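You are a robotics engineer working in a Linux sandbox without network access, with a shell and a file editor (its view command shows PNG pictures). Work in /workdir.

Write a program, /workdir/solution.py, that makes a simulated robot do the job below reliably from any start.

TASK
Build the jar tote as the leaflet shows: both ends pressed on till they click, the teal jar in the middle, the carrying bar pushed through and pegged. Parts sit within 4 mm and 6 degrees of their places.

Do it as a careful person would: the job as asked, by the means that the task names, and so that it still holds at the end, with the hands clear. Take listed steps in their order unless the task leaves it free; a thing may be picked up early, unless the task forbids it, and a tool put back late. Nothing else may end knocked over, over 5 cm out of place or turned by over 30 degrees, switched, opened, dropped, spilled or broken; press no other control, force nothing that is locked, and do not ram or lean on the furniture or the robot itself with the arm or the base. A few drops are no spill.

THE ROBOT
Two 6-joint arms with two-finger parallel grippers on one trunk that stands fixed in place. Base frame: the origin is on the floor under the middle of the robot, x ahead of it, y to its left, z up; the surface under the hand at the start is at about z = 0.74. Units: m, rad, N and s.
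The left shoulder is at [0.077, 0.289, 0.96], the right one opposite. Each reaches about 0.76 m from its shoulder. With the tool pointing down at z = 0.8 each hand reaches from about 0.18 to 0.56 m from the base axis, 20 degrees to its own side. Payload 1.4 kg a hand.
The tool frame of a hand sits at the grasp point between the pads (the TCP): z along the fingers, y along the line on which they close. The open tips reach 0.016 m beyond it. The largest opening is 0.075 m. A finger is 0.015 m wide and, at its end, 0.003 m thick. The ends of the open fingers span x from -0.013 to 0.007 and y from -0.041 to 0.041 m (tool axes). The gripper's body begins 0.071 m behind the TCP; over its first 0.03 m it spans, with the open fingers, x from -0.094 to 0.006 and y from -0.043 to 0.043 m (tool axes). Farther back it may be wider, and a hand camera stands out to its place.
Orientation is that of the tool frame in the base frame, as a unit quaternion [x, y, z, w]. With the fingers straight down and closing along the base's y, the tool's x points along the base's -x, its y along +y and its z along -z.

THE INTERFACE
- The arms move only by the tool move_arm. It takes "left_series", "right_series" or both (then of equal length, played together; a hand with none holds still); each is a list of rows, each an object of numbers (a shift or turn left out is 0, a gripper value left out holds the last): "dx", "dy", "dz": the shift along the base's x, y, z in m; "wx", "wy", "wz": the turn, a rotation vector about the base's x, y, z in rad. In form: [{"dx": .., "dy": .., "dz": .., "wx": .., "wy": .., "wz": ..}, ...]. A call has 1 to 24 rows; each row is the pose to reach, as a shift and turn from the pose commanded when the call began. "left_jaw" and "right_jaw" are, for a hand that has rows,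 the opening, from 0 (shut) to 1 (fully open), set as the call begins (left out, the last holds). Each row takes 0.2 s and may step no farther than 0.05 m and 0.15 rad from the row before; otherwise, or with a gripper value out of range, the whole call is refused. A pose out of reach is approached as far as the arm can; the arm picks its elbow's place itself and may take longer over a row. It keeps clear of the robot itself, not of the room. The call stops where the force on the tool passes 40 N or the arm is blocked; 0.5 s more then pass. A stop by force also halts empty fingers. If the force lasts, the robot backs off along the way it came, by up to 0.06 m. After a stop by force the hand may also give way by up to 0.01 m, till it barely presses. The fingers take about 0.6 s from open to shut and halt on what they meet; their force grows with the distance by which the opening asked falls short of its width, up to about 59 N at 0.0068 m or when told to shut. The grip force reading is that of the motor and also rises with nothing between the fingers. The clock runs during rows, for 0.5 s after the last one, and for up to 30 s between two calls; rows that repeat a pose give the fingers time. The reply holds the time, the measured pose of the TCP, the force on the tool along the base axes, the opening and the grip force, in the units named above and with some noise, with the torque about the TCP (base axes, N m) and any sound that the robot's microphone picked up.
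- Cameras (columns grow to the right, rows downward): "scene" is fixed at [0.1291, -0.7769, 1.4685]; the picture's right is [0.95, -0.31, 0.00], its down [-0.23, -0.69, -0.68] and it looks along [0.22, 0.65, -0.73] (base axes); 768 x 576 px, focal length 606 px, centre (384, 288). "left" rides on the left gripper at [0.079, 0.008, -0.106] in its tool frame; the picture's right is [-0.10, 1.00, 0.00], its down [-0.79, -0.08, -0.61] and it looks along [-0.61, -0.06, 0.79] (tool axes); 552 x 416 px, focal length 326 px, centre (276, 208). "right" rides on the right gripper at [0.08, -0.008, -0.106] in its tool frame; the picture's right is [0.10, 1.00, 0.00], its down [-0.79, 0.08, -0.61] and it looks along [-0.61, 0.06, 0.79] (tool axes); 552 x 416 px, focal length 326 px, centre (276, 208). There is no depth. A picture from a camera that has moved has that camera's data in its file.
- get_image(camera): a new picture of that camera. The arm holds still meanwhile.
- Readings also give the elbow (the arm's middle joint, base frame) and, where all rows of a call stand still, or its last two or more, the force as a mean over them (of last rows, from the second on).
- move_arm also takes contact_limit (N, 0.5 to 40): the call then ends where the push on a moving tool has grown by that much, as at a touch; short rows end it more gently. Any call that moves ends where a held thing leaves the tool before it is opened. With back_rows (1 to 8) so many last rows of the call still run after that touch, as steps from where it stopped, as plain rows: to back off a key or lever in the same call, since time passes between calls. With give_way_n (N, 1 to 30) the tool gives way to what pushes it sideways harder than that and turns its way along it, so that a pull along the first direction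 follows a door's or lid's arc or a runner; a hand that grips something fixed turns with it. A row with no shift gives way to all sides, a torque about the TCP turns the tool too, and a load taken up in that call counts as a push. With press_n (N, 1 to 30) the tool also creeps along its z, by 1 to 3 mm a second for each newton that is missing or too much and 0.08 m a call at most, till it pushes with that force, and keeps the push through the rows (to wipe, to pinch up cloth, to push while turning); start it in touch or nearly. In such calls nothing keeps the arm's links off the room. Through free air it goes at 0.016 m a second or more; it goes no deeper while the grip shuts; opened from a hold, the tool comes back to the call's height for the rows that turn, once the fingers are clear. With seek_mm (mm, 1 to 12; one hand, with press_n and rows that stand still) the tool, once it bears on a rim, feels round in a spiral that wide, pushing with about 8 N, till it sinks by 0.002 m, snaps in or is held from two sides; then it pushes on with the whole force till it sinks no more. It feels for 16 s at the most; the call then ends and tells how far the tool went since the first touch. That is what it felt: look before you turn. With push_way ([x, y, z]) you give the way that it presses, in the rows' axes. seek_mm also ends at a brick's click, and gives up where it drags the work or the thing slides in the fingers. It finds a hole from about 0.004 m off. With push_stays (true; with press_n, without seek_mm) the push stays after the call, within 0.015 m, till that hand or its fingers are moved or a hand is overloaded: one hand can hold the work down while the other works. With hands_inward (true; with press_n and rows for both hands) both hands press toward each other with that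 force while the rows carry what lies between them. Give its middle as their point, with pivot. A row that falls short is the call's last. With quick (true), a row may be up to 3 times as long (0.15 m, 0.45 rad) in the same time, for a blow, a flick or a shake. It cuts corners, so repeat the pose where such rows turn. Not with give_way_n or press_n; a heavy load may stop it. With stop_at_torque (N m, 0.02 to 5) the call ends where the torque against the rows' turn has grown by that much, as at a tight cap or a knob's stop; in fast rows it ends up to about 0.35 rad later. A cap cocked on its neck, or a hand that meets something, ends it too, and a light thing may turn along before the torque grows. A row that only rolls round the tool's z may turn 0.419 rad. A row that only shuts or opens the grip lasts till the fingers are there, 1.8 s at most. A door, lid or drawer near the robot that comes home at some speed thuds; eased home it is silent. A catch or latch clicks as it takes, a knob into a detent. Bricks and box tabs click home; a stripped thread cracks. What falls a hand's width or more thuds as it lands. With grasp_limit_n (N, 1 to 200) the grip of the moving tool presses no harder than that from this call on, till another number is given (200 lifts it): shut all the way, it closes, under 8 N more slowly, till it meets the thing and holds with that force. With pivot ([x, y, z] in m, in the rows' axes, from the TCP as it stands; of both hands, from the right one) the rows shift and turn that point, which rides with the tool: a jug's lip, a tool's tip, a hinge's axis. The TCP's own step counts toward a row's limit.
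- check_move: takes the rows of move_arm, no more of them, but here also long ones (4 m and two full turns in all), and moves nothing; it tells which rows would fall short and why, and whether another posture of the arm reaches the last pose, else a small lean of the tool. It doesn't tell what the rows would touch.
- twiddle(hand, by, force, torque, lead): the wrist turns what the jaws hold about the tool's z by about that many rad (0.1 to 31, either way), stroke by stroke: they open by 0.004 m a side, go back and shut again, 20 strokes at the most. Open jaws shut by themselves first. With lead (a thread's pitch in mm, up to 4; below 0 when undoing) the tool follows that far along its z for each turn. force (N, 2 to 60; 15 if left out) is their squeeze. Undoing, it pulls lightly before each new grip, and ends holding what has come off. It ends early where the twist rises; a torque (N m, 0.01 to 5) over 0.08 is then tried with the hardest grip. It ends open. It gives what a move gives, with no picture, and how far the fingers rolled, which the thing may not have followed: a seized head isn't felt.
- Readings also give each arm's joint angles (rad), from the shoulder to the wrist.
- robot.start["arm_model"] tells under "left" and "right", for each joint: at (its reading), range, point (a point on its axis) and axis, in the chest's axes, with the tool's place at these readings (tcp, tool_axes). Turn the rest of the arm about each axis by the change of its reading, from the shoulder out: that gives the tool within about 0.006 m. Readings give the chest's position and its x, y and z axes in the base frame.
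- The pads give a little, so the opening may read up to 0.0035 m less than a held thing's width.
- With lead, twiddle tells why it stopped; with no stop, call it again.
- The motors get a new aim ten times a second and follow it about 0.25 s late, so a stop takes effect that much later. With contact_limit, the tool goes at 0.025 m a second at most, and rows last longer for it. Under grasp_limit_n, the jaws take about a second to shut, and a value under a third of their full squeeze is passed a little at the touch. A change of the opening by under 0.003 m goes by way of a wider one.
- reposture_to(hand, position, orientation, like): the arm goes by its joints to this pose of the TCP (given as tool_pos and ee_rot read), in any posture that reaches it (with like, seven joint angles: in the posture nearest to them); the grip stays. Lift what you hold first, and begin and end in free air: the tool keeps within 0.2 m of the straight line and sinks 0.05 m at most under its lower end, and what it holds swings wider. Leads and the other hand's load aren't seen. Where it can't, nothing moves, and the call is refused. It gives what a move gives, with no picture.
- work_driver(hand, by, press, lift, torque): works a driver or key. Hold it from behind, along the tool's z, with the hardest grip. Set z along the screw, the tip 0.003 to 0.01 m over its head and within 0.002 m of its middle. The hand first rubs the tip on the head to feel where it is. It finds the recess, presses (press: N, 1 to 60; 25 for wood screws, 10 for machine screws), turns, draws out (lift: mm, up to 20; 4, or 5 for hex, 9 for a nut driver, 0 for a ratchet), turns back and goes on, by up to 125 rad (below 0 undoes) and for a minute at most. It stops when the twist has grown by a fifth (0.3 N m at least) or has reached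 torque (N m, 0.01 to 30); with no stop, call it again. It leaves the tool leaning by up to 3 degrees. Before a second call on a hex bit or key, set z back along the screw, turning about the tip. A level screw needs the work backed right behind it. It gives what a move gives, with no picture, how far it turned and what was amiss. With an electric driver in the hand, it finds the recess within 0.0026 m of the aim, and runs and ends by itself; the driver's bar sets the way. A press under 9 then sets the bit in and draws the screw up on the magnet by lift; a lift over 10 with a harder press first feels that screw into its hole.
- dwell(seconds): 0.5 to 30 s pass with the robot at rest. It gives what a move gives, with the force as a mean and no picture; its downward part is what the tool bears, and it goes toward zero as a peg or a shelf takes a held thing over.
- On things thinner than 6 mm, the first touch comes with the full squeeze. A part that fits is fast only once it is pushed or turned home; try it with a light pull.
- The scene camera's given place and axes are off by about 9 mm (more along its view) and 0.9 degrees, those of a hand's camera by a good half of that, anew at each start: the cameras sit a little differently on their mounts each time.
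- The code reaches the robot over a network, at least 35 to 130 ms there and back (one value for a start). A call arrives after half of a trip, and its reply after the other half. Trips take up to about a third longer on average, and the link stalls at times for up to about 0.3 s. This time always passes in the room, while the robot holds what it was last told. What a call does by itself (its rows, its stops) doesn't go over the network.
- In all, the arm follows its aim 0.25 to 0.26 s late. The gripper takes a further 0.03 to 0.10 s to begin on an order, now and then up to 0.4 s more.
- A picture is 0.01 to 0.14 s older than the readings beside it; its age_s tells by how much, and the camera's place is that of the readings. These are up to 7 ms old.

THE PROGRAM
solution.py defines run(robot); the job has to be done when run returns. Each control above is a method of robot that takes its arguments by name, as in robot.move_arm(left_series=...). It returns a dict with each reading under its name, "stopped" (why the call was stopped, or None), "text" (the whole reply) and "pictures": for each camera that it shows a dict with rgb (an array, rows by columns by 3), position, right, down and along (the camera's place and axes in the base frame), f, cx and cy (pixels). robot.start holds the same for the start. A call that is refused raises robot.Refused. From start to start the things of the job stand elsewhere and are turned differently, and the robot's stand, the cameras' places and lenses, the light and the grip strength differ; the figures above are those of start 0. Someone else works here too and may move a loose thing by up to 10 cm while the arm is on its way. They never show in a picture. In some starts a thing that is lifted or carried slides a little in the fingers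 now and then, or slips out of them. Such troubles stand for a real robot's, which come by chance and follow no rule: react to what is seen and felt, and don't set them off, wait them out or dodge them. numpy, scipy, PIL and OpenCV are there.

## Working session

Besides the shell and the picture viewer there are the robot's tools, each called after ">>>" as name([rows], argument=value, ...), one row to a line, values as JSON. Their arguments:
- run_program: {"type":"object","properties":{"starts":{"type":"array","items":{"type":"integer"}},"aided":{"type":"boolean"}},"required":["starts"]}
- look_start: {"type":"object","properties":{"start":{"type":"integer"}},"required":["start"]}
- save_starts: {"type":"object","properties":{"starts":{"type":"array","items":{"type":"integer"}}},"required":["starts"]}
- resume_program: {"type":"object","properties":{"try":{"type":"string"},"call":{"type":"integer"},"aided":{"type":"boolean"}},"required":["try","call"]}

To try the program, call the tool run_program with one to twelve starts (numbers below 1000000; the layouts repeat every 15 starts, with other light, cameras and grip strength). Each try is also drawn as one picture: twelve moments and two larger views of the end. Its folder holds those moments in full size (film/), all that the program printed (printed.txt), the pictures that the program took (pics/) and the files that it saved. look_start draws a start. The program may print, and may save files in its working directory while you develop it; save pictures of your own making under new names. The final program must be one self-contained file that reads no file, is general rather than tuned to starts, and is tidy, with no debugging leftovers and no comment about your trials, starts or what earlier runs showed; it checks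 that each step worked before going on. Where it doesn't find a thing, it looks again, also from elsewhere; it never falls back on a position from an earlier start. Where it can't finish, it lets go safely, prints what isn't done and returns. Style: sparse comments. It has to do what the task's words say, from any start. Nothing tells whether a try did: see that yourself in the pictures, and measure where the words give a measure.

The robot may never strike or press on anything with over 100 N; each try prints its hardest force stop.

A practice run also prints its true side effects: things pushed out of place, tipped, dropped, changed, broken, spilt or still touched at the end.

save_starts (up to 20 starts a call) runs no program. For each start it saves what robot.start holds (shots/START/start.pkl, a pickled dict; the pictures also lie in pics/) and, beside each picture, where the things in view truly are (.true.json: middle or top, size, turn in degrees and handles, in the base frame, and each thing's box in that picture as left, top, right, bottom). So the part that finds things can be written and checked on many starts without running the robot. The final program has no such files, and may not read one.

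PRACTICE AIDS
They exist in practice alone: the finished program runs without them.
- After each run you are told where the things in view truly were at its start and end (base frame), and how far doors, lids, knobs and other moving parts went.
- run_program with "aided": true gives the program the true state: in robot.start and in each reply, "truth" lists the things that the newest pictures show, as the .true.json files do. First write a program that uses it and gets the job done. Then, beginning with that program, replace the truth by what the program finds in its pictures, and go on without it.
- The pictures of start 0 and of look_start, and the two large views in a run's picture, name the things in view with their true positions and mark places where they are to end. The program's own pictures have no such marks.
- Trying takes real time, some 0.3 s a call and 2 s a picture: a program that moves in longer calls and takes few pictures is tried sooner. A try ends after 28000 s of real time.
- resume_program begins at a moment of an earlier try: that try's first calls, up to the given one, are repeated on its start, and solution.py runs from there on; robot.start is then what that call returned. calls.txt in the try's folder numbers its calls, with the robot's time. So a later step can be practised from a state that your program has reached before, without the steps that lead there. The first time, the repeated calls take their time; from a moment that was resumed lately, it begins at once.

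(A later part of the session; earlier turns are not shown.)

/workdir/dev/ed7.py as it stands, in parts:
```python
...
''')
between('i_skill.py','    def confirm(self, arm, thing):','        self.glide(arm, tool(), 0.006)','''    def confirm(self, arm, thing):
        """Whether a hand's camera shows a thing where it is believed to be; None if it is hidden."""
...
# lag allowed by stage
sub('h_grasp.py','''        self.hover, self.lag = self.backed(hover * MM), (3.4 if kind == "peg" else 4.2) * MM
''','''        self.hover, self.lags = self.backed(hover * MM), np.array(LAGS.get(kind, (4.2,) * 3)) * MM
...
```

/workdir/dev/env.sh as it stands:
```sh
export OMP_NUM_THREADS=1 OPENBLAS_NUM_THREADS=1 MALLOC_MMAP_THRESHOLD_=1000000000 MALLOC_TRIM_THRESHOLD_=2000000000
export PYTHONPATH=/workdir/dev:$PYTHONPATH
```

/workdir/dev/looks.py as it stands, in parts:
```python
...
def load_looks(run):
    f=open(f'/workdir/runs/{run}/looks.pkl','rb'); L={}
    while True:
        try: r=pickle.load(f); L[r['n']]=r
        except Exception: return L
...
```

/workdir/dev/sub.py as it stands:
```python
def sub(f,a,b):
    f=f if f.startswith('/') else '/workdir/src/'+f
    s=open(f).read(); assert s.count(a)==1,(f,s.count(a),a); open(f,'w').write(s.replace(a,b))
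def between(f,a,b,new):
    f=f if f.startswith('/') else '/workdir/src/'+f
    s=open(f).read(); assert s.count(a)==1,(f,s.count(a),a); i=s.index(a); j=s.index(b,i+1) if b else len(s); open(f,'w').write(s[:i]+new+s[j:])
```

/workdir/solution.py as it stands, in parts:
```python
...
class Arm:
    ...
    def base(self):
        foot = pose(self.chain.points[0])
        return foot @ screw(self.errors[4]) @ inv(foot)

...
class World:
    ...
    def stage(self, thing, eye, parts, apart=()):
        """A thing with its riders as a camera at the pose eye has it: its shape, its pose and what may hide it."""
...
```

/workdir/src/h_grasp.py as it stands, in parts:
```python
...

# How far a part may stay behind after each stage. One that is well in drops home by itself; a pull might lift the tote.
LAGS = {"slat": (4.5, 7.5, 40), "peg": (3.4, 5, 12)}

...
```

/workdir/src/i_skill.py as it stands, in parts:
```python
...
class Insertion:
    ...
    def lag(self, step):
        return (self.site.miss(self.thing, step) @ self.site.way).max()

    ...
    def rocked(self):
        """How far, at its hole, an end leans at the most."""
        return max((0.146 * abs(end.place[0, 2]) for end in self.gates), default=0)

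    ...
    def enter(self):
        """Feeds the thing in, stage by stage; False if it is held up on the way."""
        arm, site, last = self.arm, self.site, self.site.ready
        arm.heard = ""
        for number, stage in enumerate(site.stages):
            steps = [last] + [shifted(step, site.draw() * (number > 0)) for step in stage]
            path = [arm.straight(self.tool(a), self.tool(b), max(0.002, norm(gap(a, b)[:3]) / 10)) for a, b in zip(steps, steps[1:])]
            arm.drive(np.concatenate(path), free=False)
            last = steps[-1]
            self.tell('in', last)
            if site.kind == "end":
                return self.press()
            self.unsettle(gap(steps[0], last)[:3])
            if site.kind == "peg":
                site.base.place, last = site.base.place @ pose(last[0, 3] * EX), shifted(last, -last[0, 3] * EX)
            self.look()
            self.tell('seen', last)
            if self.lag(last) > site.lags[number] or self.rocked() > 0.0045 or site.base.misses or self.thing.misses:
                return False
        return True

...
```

```bash
cd /workdir/dev; python - <<'EOF'
from sub import *
sub('h_grasp.py','''# How far a part may stay behind after each stage. One that is well in drops home by itself; a pull might lift the tote.
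LAGS = {"slat": (4.5, 7.5, 40), "peg": (3.4, 5, 12)}''','''# How far a part may stay behind after its stages. One that is well in drops home by itself; a pull might lift the tote.
LAGS = {"slat": (4.5, 7.5, np.inf), "peg": (3.4, 5, np.inf)}''')
sub('i_skill.py','''            if self.lag(last) > site.lags[number] or self.rocked() > 0.0045 or site.base.misses or self.thing.misses:
                return False''','''            lost = site.base.misses or self.thing.misses
            if (np.inf if lost else self.lag(last)) > site.lags[number] or self.rocked() > 0.0045:
                return False''')
EOF
python build.py; cp x_main.py ../solution.py
```

```text
2517 lines
```

>>> run_program(starts=[9,105,107,113,118,2,5], aided=true)

```text
start 9: the program ran to its end; ended at 1001 s after 513 calls; force stops 0; side effects: none; picture: runs/031_start9/film.png
truly, at the start (base frame, m): tote floor middle [0.425, -0.077, 0.751], turned -125.0 degrees; turned peg middle [0.326, -0.49, 0.766], turned 66.0 degrees; turned peg middle [0.485, -0.491, 0.766], turned -12.0 degrees; side slat middle [0.514, 0.097, 0.754], turned 3.0 degrees; side slat middle [0.595, -0.083, 0.754], turned -80.0 degrees; side slat middle [0.404, 0.278, 0.754], turned 83.0 degrees; side slat middle [0.324, 0.222, 0.754], turned -94.0 degrees; painted jar middle [0.562, -0.339, 0.77], turned 12.0 degrees; painted jar middle [0.333, -0.335, 0.77], turned 10.0 degrees; painted jar middle [0.453, -0.31, 0.77], turned 18.0 degrees; carrying bar middle [0.454, -0.244, 0.748], turned -1.0 degrees; tote end middle [0.535, 0.275, 0.833], turned -69.0 degrees; tote end middle [0.56, 0.209, 0.833], turned -69.0 degrees; peg block middle [0.345, -0.405, 0.754], turned -90.0 degrees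; small pink t-shirt middle [0.422, -0.606, 0.766]; slotted stand middle [0.547, 0.242, 0.758], turned -69.0 degrees
truly, at the end (base frame, m): tote floor middle [0.423, -0.076, 0.751], turned -125.0 degrees; turned peg middle [0.499, 0.03, 0.91], turned -122.0 degrees; turned peg middle [0.347, -0.185, 0.91], turned 81.0 degrees; side slat middle [0.459, -0.1, 0.808], turned 55.0 degrees; side slat middle [0.458, -0.1, 0.78], turned -125.0 degrees; side slat middle [0.388, -0.051, 0.808], turned -125.0 degrees; side slat middle [0.388, -0.051, 0.78], turned -125.0 degrees; painted jar middle [0.384, -0.131, 0.782], turned -38.0 degrees; painted jar middle [0.423, -0.075, 0.782], turned 75.0 degrees; painted jar middle [0.463, -0.019, 0.782], turned 0.0 degrees; carrying bar middle [0.422, -0.078, 0.897], turned 55.0 degrees; tote end middle [0.489, 0.018, 0.838], turned -125.0 degrees; tote end middle [0.357, -0.17, 0.838], turned -124.0 degrees; peg block middle [0.345, -0.405, 0.754], turned -90.0 degrees; small pink t-shirt middle [0.422, -0.606, 0.766]; slotted stand middle [0.547, 0.243, 0.758], turned -69.0 degrees
463 TROUBLE the peg is not where it was
513 UNDONE [] troubles 1 MB 151

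start 105: the program ran to its end; ended at 1115 s after 535 calls; force stops 0; side effects: none; picture: runs/031_start105/film.png
truly, at the start (base frame, m): tote floor middle [0.384, -0.024, 0.751], turned -91.0 degrees; turned peg middle [0.24, -0.507, 0.766], turned 113.0 degrees; turned peg middle [0.31, -0.492, 0.766], turned 152.0 degrees; side slat middle [0.481, -0.038, 0.754], turned -93.0 degrees; side slat middle [0.293, 0.004, 0.754], turned -90.0 degrees; side slat middle [0.237, 0.205, 0.754], turned -94.0 degrees; side slat middle [0.396, 0.268, 0.754], turned 96.0 degrees; painted jar middle [0.447, -0.324, 0.77], turned -41.0 degrees; painted jar middle [0.257, -0.313, 0.77], turned 3.0 degrees; painted jar middle [0.33, -0.315, 0.77], turned -101.0 degrees; carrying bar middle [0.402, -0.235, 0.748], turned -5.0 degrees; tote end middle [0.519, 0.258, 0.833], turned -99.0 degrees; tote end middle [0.508, 0.189, 0.833], turned -99.0 degrees; slotted stand middle [0.513, 0.224, 0.758], turned -99.0 degrees; peg block middle [0.295, -0.405, 0.754], turned -90.0 degrees; leaflet middle [0.713, 0.013, 0.873], turned -87.0 degrees
truly, at the end (base frame, m): tote floor middle [0.382, -0.025, 0.751], turned -90.0 degrees; turned peg middle [0.381, -0.157, 0.91], turned -13.0 degrees; turned peg middle [0.381, 0.105, 0.91], turned -64.0 degrees; side slat middle [0.338, -0.025, 0.808], turned -90.0 degrees; side slat middle [0.339, -0.026, 0.78], turned -90.0 degrees; side slat middle [0.424, -0.025, 0.78], turned -90.0 degrees; side slat middle [0.425, -0.025, 0.808], turned 90.0 degrees; painted jar middle [0.382, 0.043, 0.782], turned 111.0 degrees; painted jar middle [0.38, -0.024, 0.782], turned -42.0 degrees; painted jar middle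 [0.382, -0.093, 0.782], turned 93.0 degrees; carrying bar middle [0.381, -0.026, 0.897], turned -90.0 degrees; tote end middle [0.382, 0.09, 0.838], turned -90.0 degrees; tote end middle [0.381, -0.14, 0.838], turned -90.0 degrees; peg block middle [0.295, -0.405, 0.754], turned -90.0 degrees; small pink t-shirt middle [0.371, -0.606, 0.764]; slotted stand middle [0.513, 0.224, 0.758], turned -99.0 degrees
160 TROUBLE dev drop
391 TROUBLE dev drop
409 TROUBLE the peg is not where it was
535 UNDONE [] troubles 3 MB 225

start 107: the program ran to its end; ended at 1230 s after 568 calls; force stops 0; side effects: none; picture: runs/031_start107/film.png
truly, at the start (base frame, m): tote floor middle [0.411, -0.065, 0.751], turned -98.0 degrees; turned peg middle [0.264, -0.322, 0.766], turned 137.0 degrees; turned peg middle [0.299, -0.486, 0.766], turned 41.0 degrees; side slat middle [0.526, -0.049, 0.754], turned -81.0 degrees; side slat middle [0.597, -0.046, 0.754], turned -86.0 degrees; side slat middle [0.279, 0.177, 0.754], turned -92.0 degrees; side slat middle [0.421, 0.22, 0.754], turned -83.0 degrees; painted jar middle [0.506, -0.341, 0.77], turned 32.0 degrees; painted jar middle [0.321, -0.298, 0.77], turned 6.0 degrees; painted jar middle [0.421, -0.304, 0.77], turned -2.0 degrees; carrying bar middle [0.464, -0.24, 0.748], turned 0.0 degrees; tote end middle [0.53, 0.246, 0.833], turned -72.0 degrees; tote end middle [0.552, 0.179, 0.833], turned -72.0 degrees; peg block middle [0.345, -0.405, 0.754], turned -90.0 degrees; slotted stand middle [0.541, 0.213, 0.758], turned -72.0 degrees
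truly, at the end (base frame, m): tote floor middle [0.409, -0.06, 0.751], turned -99.0 degrees; turned peg middle [0.431, 0.069, 0.91], turned 110.0 degrees; turned peg middle [0.387, -0.19, 0.91], turned 104.0 degrees; side slat middle [0.452, -0.065, 0.78], turned -99.0 degrees; side slat middle [0.451, -0.066, 0.808], turned -99.0 degrees; side slat middle [0.367, -0.053, 0.78], turned -99.0 degrees; side slat middle [0.366, -0.053, 0.808], turned -99.0 degrees; painted jar middle [0.419, 0.009, 0.782], turned 123.0 degrees; painted jar middle [0.41, -0.06, 0.782], turned 95.0 degrees; painted jar middle [0.397, -0.125, 0.782], turned 19.0 degrees; carrying bar middle [0.409, -0.061, 0.897], turned -99.0 degrees; tote end middle [0.427, 0.054, 0.838], turned 81.0 degrees; tote end middle [0.392, -0.173, 0.838], turned -99.0 degrees; peg block middle [0.345, -0.405, 0.754], turned -90.0 degrees; small pink t-shirt middle [0.422, -0.606, 0.766]; slotted stand middle [0.541, 0.213, 0.758], turned -72.0 degrees
70 TROUBLE dev drop
229 TROUBLE the jar is not where it was
314 TROUBLE dev drop
371 TROUBLE the right arm was stopped: stopped in row 10 (right hand): the held thing left the tool; t
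568 UNDONE [] troubles 4 MB 235

start 113: the program ran to its end; ended at 2748 s after 947 calls; force stops 0; side effects: none; picture: runs/031_start113/film.png
truly, at the start (base frame, m): tote floor middle [0.434, -0.069, 0.751], turned -87.0 degrees; turned peg middle [0.262, -0.386, 0.766], turned 23.0 degrees; turned peg middle [0.313, -0.175, 0.766], turned 57.0 degrees; side slat middle [0.542, -0.076, 0.754], turned 90.0 degrees; side slat middle [0.605, -0.067, 0.754], turned -87.0 degrees; side slat middle [0.276, 0.215, 0.754], turned -89.0 degrees; side slat middle [0.5, 0.33, 0.754], turned -177.0 degrees; painted jar middle [0.508, -0.329, 0.77], turned 102.0 degrees; painted jar middle [0.285, -0.311, 0.77], turned -35.0 degrees; painted jar middle [0.37, -0.313, 0.77], turned -27.0 degrees; carrying bar middle [0.45, -0.245, 0.748], turned 0.0 degrees; tote end middle [0.531, 0.201, 0.833], turned -106.0 degrees; tote end middle [0.512, 0.134, 0.833], turned -106.0 degrees; slotted stand middle [0.521, 0.168, 0.758], turned -106.0 degrees; peg block middle [0.345, -0.405, 0.754], turned -90.0 degrees
truly, at the end (base frame, m): tote floor middle [0.434, -0.07, 0.751], turned -87.0 degrees; turned peg middle [0.262, -0.386, 0.766], turned 23.0 degrees; turned peg middle [0.313, -0.175, 0.766], turned 57.0 degrees; side slat middle [0.476, -0.067, 0.78], turned 93.0 degrees; side slat middle [0.476, -0.068, 0.808], turned -87.0 degrees; side slat middle [0.39, -0.072, 0.78], turned -87.0 degrees; side slat middle [0.386, -0.002, 0.852], turned 50.0 degrees; painted jar middle [0.508, -0.329, 0.77], turned 102.0 degrees; painted jar middle [0.285, -0.311, 0.77], turned -35.0 degrees; painted jar middle [0.37, -0.313, 0.77], turned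 -27.0 degrees; carrying bar middle [0.45, -0.245, 0.748], turned 0.0 degrees; tote end middle [0.428, 0.045, 0.838], turned -87.0 degrees; tote end middle [0.439, -0.185, 0.838], turned -87.0 degrees; peg block middle [0.345, -0.405, 0.754], turned -90.0 degrees; small pink t-shirt middle [0.422, -0.606, 0.766]; slotted stand middle [0.52, 0.166, 0.758], turned -106.0 degrees
175 TROUBLE dev drop
377 TROUBLE no slat was in sight
381 TROUBLE the slat is not where it was
549 TROUBLE no slat was in sight
551 TROUBLE no hand can take the slat
790 TROUBLE no slat was in sight
904 TROUBLE no slat was in sight
946 TROUBLE no slat was in sight
947 UNDONE ['upper slat', 'jar', 'teal jar', 'jar', "bar's first end", 'peg', 'peg'] troubles 8 MB 229

start 118: the program ran to its end; ended at 1722 s after 746 calls; force stops 0; side effects: tt peg1 on the floor; picture: runs/031_start118/film.png
truly, at the start (base frame, m): tote floor middle [0.414, -0.052, 0.751], turned -96.0 degrees; turned peg middle [0.318, -0.104, 0.766], turned 61.0 degrees; turned peg middle [0.269, -0.244, 0.766], turned -54.0 degrees; side slat middle [0.512, -0.026, 0.754], turned 93.0 degrees; side slat middle [0.594, 0.042, 0.754], turned -80.0 degrees; side slat middle [0.311, 0.169, 0.754], turned 93.0 degrees; side slat middle [0.367, 0.233, 0.754], turned -85.0 degrees; painted jar middle [0.524, -0.309, 0.77], turned 27.0 degrees; painted jar middle [0.32, -0.307, 0.77], turned 12.0 degrees; painted jar middle [0.417, -0.315, 0.77], turned 2.0 degrees; carrying bar middle [0.461, -0.239, 0.748], turned -4.0 degrees; tote end middle [0.48, 0.252, 0.833], turned -96.0 degrees; tote end middle [0.473, 0.182, 0.833], turned -96.0 degrees; slotted stand middle [0.477, 0.217, 0.758], turned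 -96.0 degrees; peg block middle [0.345, -0.405, 0.754], turned -90.0 degrees
truly, at the end (base frame, m): tote floor middle [0.415, -0.052, 0.751], turned -96.0 degrees; turned peg middle [0.318, -0.104, 0.766], turned 61.0 degrees; side slat middle [0.458, -0.056, 0.808], turned 84.0 degrees; side slat middle [0.371, -0.048, 0.808], turned -96.0 degrees; side slat middle [0.457, -0.056, 0.78], turned 84.0 degrees; side slat middle [0.371, -0.048, 0.78], turned -96.0 degrees; painted jar middle [0.422, 0.015, 0.782], turned 137.0 degrees; painted jar middle [0.415, -0.052, 0.782], turned -43.0 degrees; painted jar middle [0.408, -0.121, 0.782], turned 77.0 degrees; carrying bar middle [0.415, -0.052, 0.897], turned 84.0 degrees; tote end middle [0.426, 0.062, 0.838], turned -96.0 degrees; tote end middle [0.403, -0.167, 0.838], turned -96.0 degrees; peg block middle [0.345, -0.405, 0.754], turned -90.0 degrees; slotted stand middle [0.476, 0.214, 0.758], turned -96.0 degrees; small pink t-shirt middle [0.422, -0.606, 0.766]
311 TROUBLE dev drop
419 TROUBLE the peg is not where it was
492 TROUBLE no hand can take the peg
562 TROUBLE no hand can take the peg
593 TROUBLE no hand can take the peg
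596 TROUBLE no hand can take the peg
651 TROUBLE the peg is not where it was
744 TROUBLE the peg is not where it was
746 UNDONE ['peg', 'peg'] troubles 8 MB 259

start 2: the program ran to its end; ended at 855 s after 439 calls; force stops 0; side effects: none; picture: runs/031_start2/film.png
truly, at the start (base frame, m): tote floor middle [0.411, -0.065, 0.751], turned -98.0 degrees; turned peg middle [0.264, -0.322, 0.766], turned 137.0 degrees; turned peg middle [0.299, -0.486, 0.766], turned 41.0 degrees; side slat middle [0.526, -0.049, 0.754], turned -81.0 degrees; side slat middle [0.597, -0.046, 0.754], turned -86.0 degrees; side slat middle [0.279, 0.177, 0.754], turned -92.0 degrees; side slat middle [0.421, 0.22, 0.754], turned -83.0 degrees; painted jar middle [0.506, -0.341, 0.77], turned 32.0 degrees; painted jar middle [0.321, -0.298, 0.77], turned 6.0 degrees; painted jar middle [0.421, -0.304, 0.77], turned -2.0 degrees; carrying bar middle [0.464, -0.24, 0.748], turned 0.0 degrees; tote end middle [0.53, 0.246, 0.833], turned -72.0 degrees; tote end middle [0.552, 0.179, 0.833], turned -72.0 degrees; peg block middle [0.345, -0.405, 0.754], turned -90.0 degrees; slotted stand middle [0.541, 0.213, 0.758], turned -72.0 degrees; small pink t-shirt middle [0.422, -0.606, 0.766]
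truly, at the end (base frame, m): tote floor middle [0.41, -0.066, 0.751], turned -98.0 degrees; turned peg middle [0.429, 0.063, 0.91], turned 112.0 degrees; turned peg middle [0.392, -0.199, 0.91], turned 106.0 degrees; side slat middle [0.368, -0.059, 0.808], turned -98.0 degrees; side slat middle [0.453, -0.071, 0.808], turned -98.0 degrees; side slat middle [0.453, -0.071, 0.78], turned -98.0 degrees; side slat middle [0.368, -0.06, 0.78], turned -98.0 degrees; painted jar middle [0.401, -0.134, 0.782], turned 61.0 degrees; carrying bar middle [0.41, -0.068, 0.897], turned -98.0 degrees; tote end middle [0.426, 0.048, 0.838], turned -98.0 degrees; tote end middle [0.395, -0.18, 0.838], turned -98.0 degrees; peg block middle [0.345, -0.405, 0.754], turned -90.0 degrees; small pink t-shirt middle [0.422, -0.606, 0.766]; slotted stand middle [0.541, 0.213, 0.758], turned -72.0 degrees
227 TROUBLE the teal jar is not where it was
439 UNDONE [] troubles 1 MB 152

start 5: the program ran to its end; ended at 909 s after 471 calls; force stops 0; side effects: none; picture: runs/031_start5/film.png
truly, at the start (base frame, m): tote floor middle [0.443, 0.0, 0.751], turned 85.0 degrees; turned peg middle [0.26, -0.102, 0.766], turned -31.0 degrees; turned peg middle [0.326, -0.102, 0.766], turned -88.0 degrees; side slat middle [0.547, -0.019, 0.754], turned -91.0 degrees; side slat middle [0.593, 0.04, 0.754], turned -86.0 degrees; side slat middle [0.32, 0.291, 0.754], turned -90.0 degrees; side slat middle [0.354, 0.331, 0.754], turned 92.0 degrees; painted jar middle [0.517, -0.261, 0.77], turned 152.0 degrees; painted jar middle [0.317, -0.278, 0.77], turned 114.0 degrees; painted jar middle [0.43, -0.247, 0.77], turned -84.0 degrees; carrying bar middle [0.477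, -0.174, 0.748], turned -2.0 degrees; tote end middle [0.503, 0.318, 0.833], turned -102.0 degrees; tote end middle [0.488, 0.25, 0.833], turned -102.0 degrees; slotted stand middle [0.496, 0.284, 0.758], turned -102.0 degrees; peg block middle [0.345, -0.355, 0.754], turned -90.0 degrees; leaflet middle [0.743, 0.004, 0.873], turned -92.0 degrees
truly, at the end (base frame, m): turned peg middle [0.433, -0.131, 0.91], turned -49.0 degrees; turned peg middle [0.454, 0.13, 0.91], turned -85.0 degrees; side slat middle [0.485, -0.004, 0.808], turned -95.0 degrees; side slat middle [0.4, 0.004, 0.808], turned -95.0 degrees; side slat middle [0.4, 0.004, 0.78], turned 85.0 degrees; side slat middle [0.485, -0.004, 0.78], turned -95.0 degrees; painted jar middle [0.45, 0.069, 0.782], turned -90.0 degrees; painted jar middle [0.442, 0.0, 0.782], turned 99.0 degrees; carrying bar middle [0.443, -0.001, 0.897], turned -95.0 degrees; tote end middle [0.433, -0.115, 0.838], turned 85.0 degrees; tote end middle [0.453, 0.114, 0.838], turned -95.0 degrees; peg block middle [0.345, -0.355, 0.754], turned -90.0 degrees; small pink t-shirt middle [0.422, -0.556, 0.766]; slotted stand middle [0.496, 0.284, 0.758], turned -102.0 degrees
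471 UNDONE [] troubles 0 MB 145
```

```bash
cd /workdir/runs; awk -F'[][ ]' '$2>=408 && $2<=660' 031_start118/live.txt | grep -v "look \|watch " | cut -c1-170; echo; awk -F'[][ ]' '$2>=455 && $2<=480' 031_start9/live.txt | grep -v "watch " | cut -c1-150
```

```text
[408 t824 c114]    in [[-0.1, -0.1, -0.3]] tilt [-0.1  0.2  0. ] sd 0.82 [np.float64(0.4), np.float64(1.2)] F [0.3 1.2 1.8]
[409 t824 c114]    seen [[-1.6, 1.0, -1.1]] tilt [-0.2  0.3  0.1] sd 0.34 [np.float64(0.0), np.float64(1.2)] F [0.3 1.2 1.8]
[413 t829 c115] left [-1.2  0.3 -0.6 -0.   0.   0.2] 0 True
[413 t829 c115] == checkpoint 24
[413 t829 c116] plan peg 1.222 left [-3.06  0.   47.57] [ 0.77  0.   -0.64] tip 0
[418 t846 c116] confirm [ 0.32  0.09 -0.28]
[419 t847 c116] TROUBLE the peg is not where it was
[419 t847 c116] == checkpoint 25
[419 t847 c116] lost peg [ 0.27 -0.24  0.77]
[452 t910 c123] found peg [ 0.35 -0.13  0.78] [-0.88  0.07 -0.47] 0.86 0.86 37 merit 0.08 0.25
[455 t920 c125] verified peg 0 1 5.518 [ 0.35 -0.13  0.78] [-0.88  0.07 -0.47]
[461 t934 c130] found peg [ 0.4  -0.19  0.76] [-0.9  -0.19  0.39] 0.82 0.78 36 merit 0.04 0.25
[464 t944 c131] verified peg 0 1 6.693 [ 0.4  -0.19  0.76] [-0.9  -0.19  0.39]
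[469 t954 c134] found peg [ 0.36 -0.05  0.77] [-0.94 -0.02 -0.33] 0.76 0.88 28 merit -0.03 1
[472 t964 c136] verified peg 0 1 17 [ 0.36 -0.05  0.77] [-0.94 -0.02 -0.33]
[479 t982 c137] found peg [ 0.36 -0.02  0.76] [-0.96 -0.19 -0.22] 0.91 0.96 24 merit -0.00 0.25
[489 t1012 c143] verified peg 2 0 0.5312 [ 0.37 -0.03  0.76] [-0.98 -0.15 -0.08]
[489 t1012 c152] plan peg inf left [ 0.  0. 45.] [0.77 0.   0.64] tip 0
[492 t1029 c154] verified peg 0 1 0.5315 [ 0.37 -0.03  0.76] [-0.98 -0.15 -0.08]
[492 t1029 c154] TROUBLE no hand can take the peg
[492 t1029 c154] == checkpoint 26
[528 t1101 c164] found peg [0.36 0.01 0.77] [-0.93 -0.04  0.37] 0.86 0.82 32 merit 0.08 0.25
[532 t1116 c166] verified peg 0 1 6.53 [0.36 0.01 0.77] [-0.93 -0.04  0.37]
[533 t1116 c169] found peg [ 0.37 -0.18  0.76] [-0.99  0.12 -0.01] 0.86 0.69 41 merit 0.08 0.25
[538 t1135 c170] verified peg 0 1 5.797 [ 0.37 -0.18  0.76] [-0.99  0.12 -0.01]
[548 t1158 c173] found peg [ 0.36 -0.02  0.76] [-0.95  0.15  0.26] 0.95 0.95 31 merit -0.01 1
[559 t1194 c180] verified peg 2 0 0.5208 [ 0.37 -0.02  0.76] [-0.99  0.14 -0.07]
[559 t1194 c191] plan peg inf left [ 0.  0. 45.] [0.77 0.   0.64] tip 0
[562 t1215 c193] verified peg 0 1 0.5208 [ 0.37 -0.02  0.76] [-0.99  0.14 -0.07]
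[562 t1215 c193] TROUBLE no hand can take the peg
[562 t1215 c193] == checkpoint 27
[581 t1253 c198] found peg [0.37 0.03 0.76] [-1.   -0.01 -0.1 ] 0.84 0.95 42 merit 0.06 1
[588 t1277 c203] verified peg 2 0 0.4896 [0.37 0.03 0.76] [-1.    0.   -0.05]
[588 t1277 c211] plan peg inf left [ 0.  0. 45.] [0.77 0.   0.64] tip 0
[593 t1300 c215] verified peg 2 0 0.3233 [0.37 0.03 0.76] [-1.   -0.   -0.06]
[593 t1300 c215] TROUBLE no hand can take the peg
[593 t1300 c215] == checkpoint 28
[593 t1300 c224] plan peg inf left [ 0.  0. 45.] [0.77 0.   0.64] tip 0
[596 t1320 c226] verified peg 0 1 0.3233 [0.37 0.03 0.76] [-1.   -0.   -0.06]
[596 t1320 c226] TROUBLE no hand can take the peg
[596 t1320 c226] == checkpoint 29
[633 t1392 c234] found peg [ 0.35 -0.08  0.78] [-0.96  0.07  0.25] 0.75 0.81 21 merit -0.03 1
[636 t1402 c236]    wide floor 0.53 741 -> 0.87 742 [-0.6 -0.1  0.8  0.1  0.2  0.1]
[643 t1425 c241] verified peg 0 0 17.33 [ 0.35 -0.08  0.78] [-0.96  0.07  0.25]
[643 t1425 c251] plan peg 11.72 left [ 0.  0. 45.] [ 0.94  0.   -0.34] tip 0
[648 t1452 c252] confirm [-0.36  0.41  0.39]
[650 t1455 c252] confirm [ 0.29  0.3  -0.1 ]
[651 t1457 c252] TROUBLE the peg is not where it was
[651 t1457 c252] == checkpoint 30
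[651 t1457 c252] lost peg [ 0.35 -0.08  0.78]

[455 t876 c107] look left flo+0.69/0.8/297 bar+*0.93/0.8/50 peg+*0.91/0.9/77
[455 t876 c107] left [-0.9  1.1  0.1  0.4  0.1  0. ] 0 True
[455 t876 c107] == checkpoint 23
[455 t876 c107] plan peg 1.604 right [-3.06  0.   47.57] [ 0.77  0.   -0.64] tip 0
[460 t891 c107] look right peg+*0.71/0.5/91
[460 t891 c107] confirm [ 0.46  0.06 -0.7 ]
[462 t893 c108] look right peg-*0.38/0.2/89
[462 t893 c108] confirm [-0.2   0.89 -0.08]
[463 t896 c108] TROUBLE the peg is not where it was
[463 t896 c108] == checkpoint 24
[463 t896 c108] lost peg [ 0.49 -0.49  0.77]
[466 t902 c108] found stand [0.55 0.24 0.76] [-0. -0.  1.] 0.91 0.95 213 merit 0.12 0
[471 t909 c110] found peg [ 0.49 -0.49  0.77] [-0. -0.  1.] 1.00 0.60 28 merit 0.12 0
[474 t917 c111] look right flo+*0.92/0.8/280 peg+*1.00/0.7/53
[474 t917 c111] verified peg 1 0 0.4633 [ 0.49 -0.49  0.77] [-0. -0.  1.]
[474 t917 c111] plan peg 2.313 right [-3.06  0.   47.57] [ 0.77  0.   -0.64] tip 0
[477 t925 c112] look right peg+*0.97/0.7/91
[477 t925 c112] confirm [ 0.95 -1.49 -1.28]
[479 t927 c112] look right peg+*0.93/0.6/90
[479 t927 c112] confirm [ 0.65 -0.88 -1.47]
[480 t930 c112] at grasp [-0.3 -0.3  0.4  0.1  0.1 -0.1]
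```

```bash
cd /workdir/dev; . ./env.sh; python looks.py 031_start9 420 460:0.5,0.7,0.25 462:0.5,0.6,0.25 462p:0.5,0.6,0.25 479:0.5,0.6,0.25; cp m1.png m2.png; python looks.py 031_start118 420 418p 452 461 469 479 489 492 588; python - <<'EOF'
import cv2,numpy as np
cv2.imwrite('m1.png',np.vstack([cv2.imread('m2.png'),cv2.imread('m1.png')]))
from looks import *
L=load_looks('031_start118')
for n in sorted(L):
    if n>400:
        p=[(t['centre'],t['tilt']) for t in L[n]['truth'] if 'turned' in t['name'] and abs(t['centre'][0]-0.318)+abs(t['centre'][1]+0.104)>0.003]
        if p and p!=globals().get('last'): print(n,p); last=p
EOF
grep -n "DROP\|thud\|>>" ../runs/031_start118/live.txt | cut -c1-150
```

```text
402 [([-0.112, -0.262, 0.007], 90)]
41:[52 t106 c21]    >>  snap 
70:[84 t166 c26]    >>  snap 
291:[309 t621 c86] DROP bar 17 35 [ 0.39 -0.28  0.95]
292:[310 t623 c86]    >>  thud 
312:[332 t686 c100]    >>  thud 
```

View /workdir/dev/m1.png

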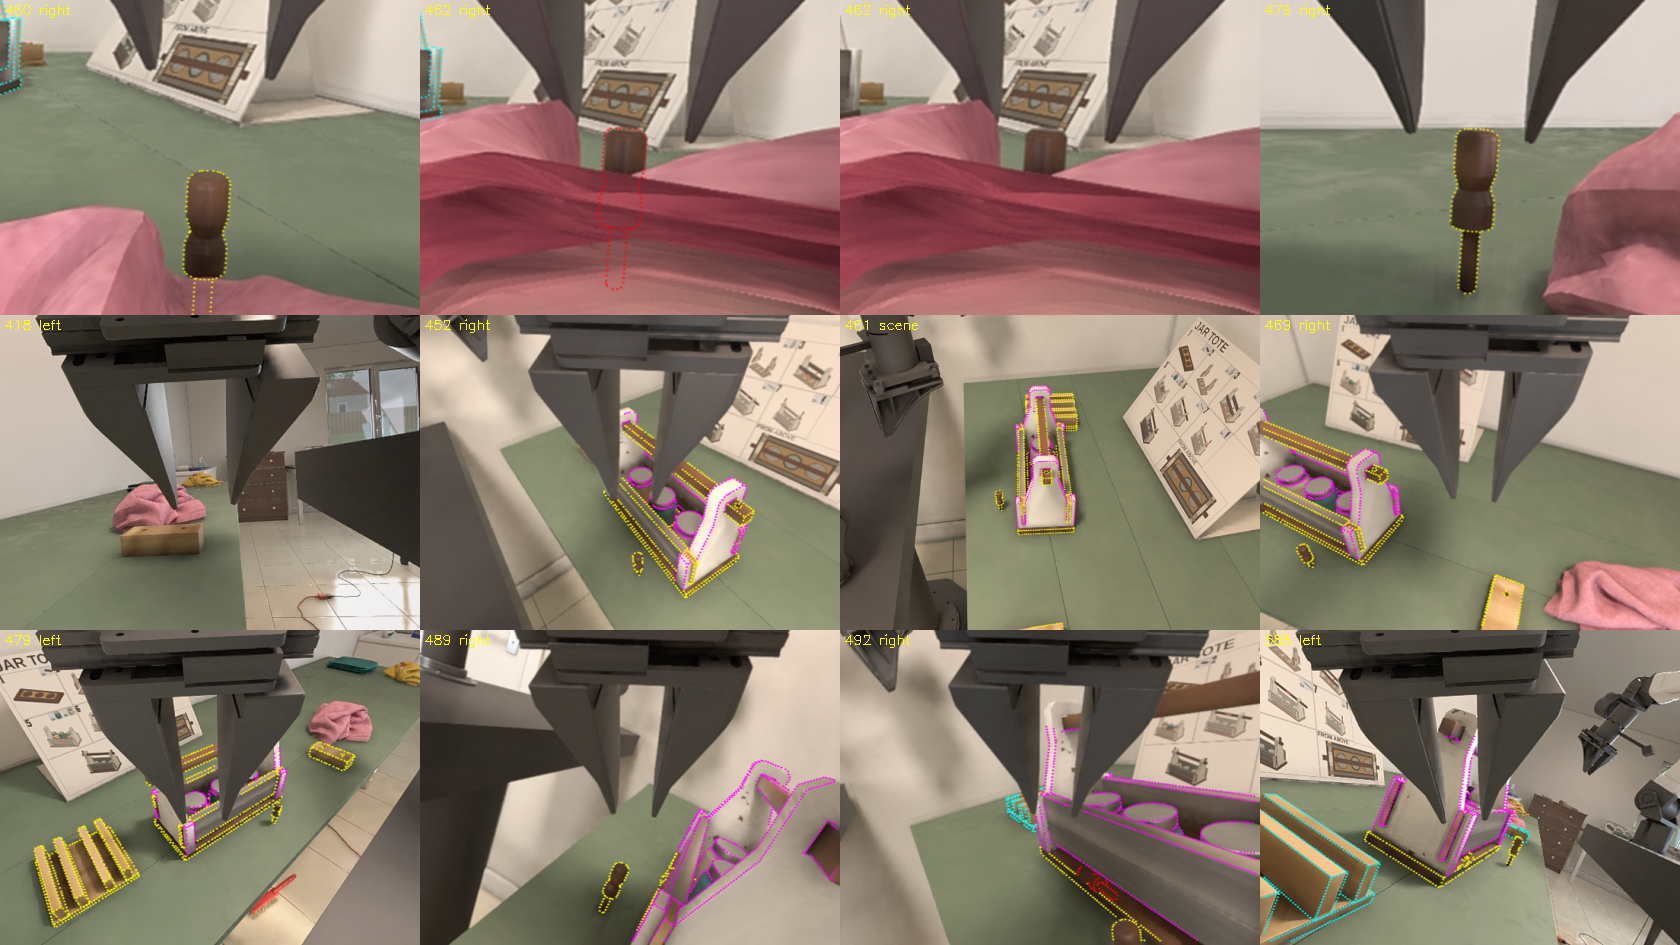

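```bash
cd /workdir/runs; awk -F'[][ ]' '$2>=170 && $2<=560' 031_start113/live.txt | grep "found\|verified\|TROUBLE\|DROP\|lost\|plan" | cut -c1-140 | head -40; cd ../dev; . ./env.sh; python looks.py 031_start113 420 $(python - <<'EOF'
from looks import *
L=load_looks('031_start113'); print(*[n for n in sorted(L) if n>175][:8])
EOF
)
```

```text
[173 t344 c50] DROP slat 21 44 [0.4  0.01 1.04]
[175 t348 c50] TROUBLE dev drop
[175 t348 c50] lost slat [0.4  0.01 1.04]
[197 t401 c68] found slat [0.56 0.41 0.76] [-0.04  0.88  0.48] 0.83 0.38 80 merit 0.05 1
[202 t419 c69] verified slat 0 1 25.99 [0.56 0.41 0.76] [-0.04  0.88  0.48]
[213 t449 c81] found slat [0.66 0.04 0.76] [-0.13  0.8  -0.58] 0.87 0.62 78 merit -0.01 1
[216 t463 c83] verified slat 0 1 37.86 [0.66 0.04 0.76] [-0.13  0.8  -0.58]
[231 t514 c109] found slat [0.49 0.39 0.77] [ 0.04  0.85 -0.52] 0.77 0.54 85 merit -0.01 1
[235 t528 c110] verified slat 0 1 33.79 [0.49 0.39 0.77] [ 0.04  0.85 -0.52]
[238 t535 c116] found slat [0.56 0.39 0.77] [-0.19  0.89  0.41] 0.76 0.68 88 merit -0.02 1
[242 t550 c117] verified slat 0 1 21.35 [0.56 0.39 0.77] [-0.19  0.89  0.41]
[246 t557 c126] found slat [0.7  0.35 0.81] [0.18 0.79 0.59] 0.82 0.58 80 merit 0.04 1
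[251 t578 c127] verified slat 0 1 14.04 [0.7  0.35 0.81] [0.18 0.79 0.59]
[281 t681 c184] found slat [0.68 0.42 0.76] [-0.09  0.86  0.5 ] 0.79 0.48 77 merit 0.01 1
[285 t702 c184] verified slat 0 1 29 [0.68 0.42 0.76] [-0.09  0.86  0.5 ]
[293 t726 c198] plan upper slat 3.289 right [-45.   0.  14.] [ 0.  0. -1.] tip -25
[349 t851 c232] found slat [0.41 0.41 0.76] [-0.08  0.9  -0.44] 0.82 0.57 76 merit -0.02 1
[358 t879 c235] verified slat 0 1 36.76 [0.41 0.41 0.76] [-0.08  0.9  -0.44]
[361 t884 c242] found slat [0.4  0.37 0.78] [-0.05  0.9  -0.44] 0.82 0.59 98 merit 0.04 1
[365 t901 c243] verified slat 0 1 37.45 [0.4  0.37 0.78] [-0.05  0.9  -0.44]
[369 t907 c253] found slat [0.5  0.4  0.77] [ 0.01  0.89 -0.46] 0.86 0.39 80 merit -0.02 1
[377 t935 c254] verified slat 0 0 22.09 [0.5  0.4  0.77] [ 0.01  0.89 -0.46]
[377 t935 c254] TROUBLE no slat was in sight
[377 t935 c255] plan upper slat 1.718 left [-60.   0.  14.] [ 0.17  0.   -0.98] tip 0
[381 t943 c255] TROUBLE the slat is not where it was
[381 t943 c255] lost slat [0.5  0.4  0.77]
[402 t990 c272] found slat [0.59 0.42 0.76] [0.06 0.88 0.47] 0.78 0.38 80 merit 0.00 1
[411 t1019 c273] verified slat 0 1 28.06 [0.59 0.42 0.76] [0.06 0.88 0.47]
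[438 t1107 c313] found slat [0.64 0.42 0.75] [0.11 0.94 0.32] 0.76 0.40 69 merit -0.02 1
[443 t1125 c314] verified slat 0 1 34.09 [0.64 0.42 0.75] [0.11 0.94 0.32]
[447 t1131 c322] found slat [0.51 0.38 0.79] [-0.02  0.86 -0.5 ] 0.87 0.62 75 merit 0.07 1
[452 t1154 c323] verified slat 0 1 31.33 [0.51 0.38 0.79] [-0.02  0.86 -0.5 ]
[457 t1169 c332] found slat [ 0.64 -0.04  0.78] [ 0.1   0.85 -0.52] 0.98 0.50 90 merit 0.06 1
[460 t1181 c333] verified slat 0 1 38.9 [ 0.64 -0.04  0.78] [ 0.1   0.85 -0.52]
[482 t1263 c378] found slat [0.45 0.4  0.77] [0.12 0.93 0.34] 0.81 0.69 81 merit 0.03 1
[486 t1278 c379] verified slat 0 1 37.68 [0.45 0.4  0.77] [0.12 0.93 0.34]
[490 t1284 c389] found slat [0.73 0.4  0.77] [0.07 0.8  0.59] 0.78 0.58 77 merit 0.00 1
[495 t1307 c389] verified slat 0 1 27.48 [0.73 0.4  0.77] [0.07 0.8  0.59]
[503 t1332 c404] found slat [ 0.68 -0.16  0.75] [-0.07  0.8  -0.6 ] 0.77 0.39 113 merit -0.01 1
[506 t1344 c405] verified slat 0 1 18.64 [ 0.68 -0.16  0.75] [-0.07  0.8  -0.6 ]
```

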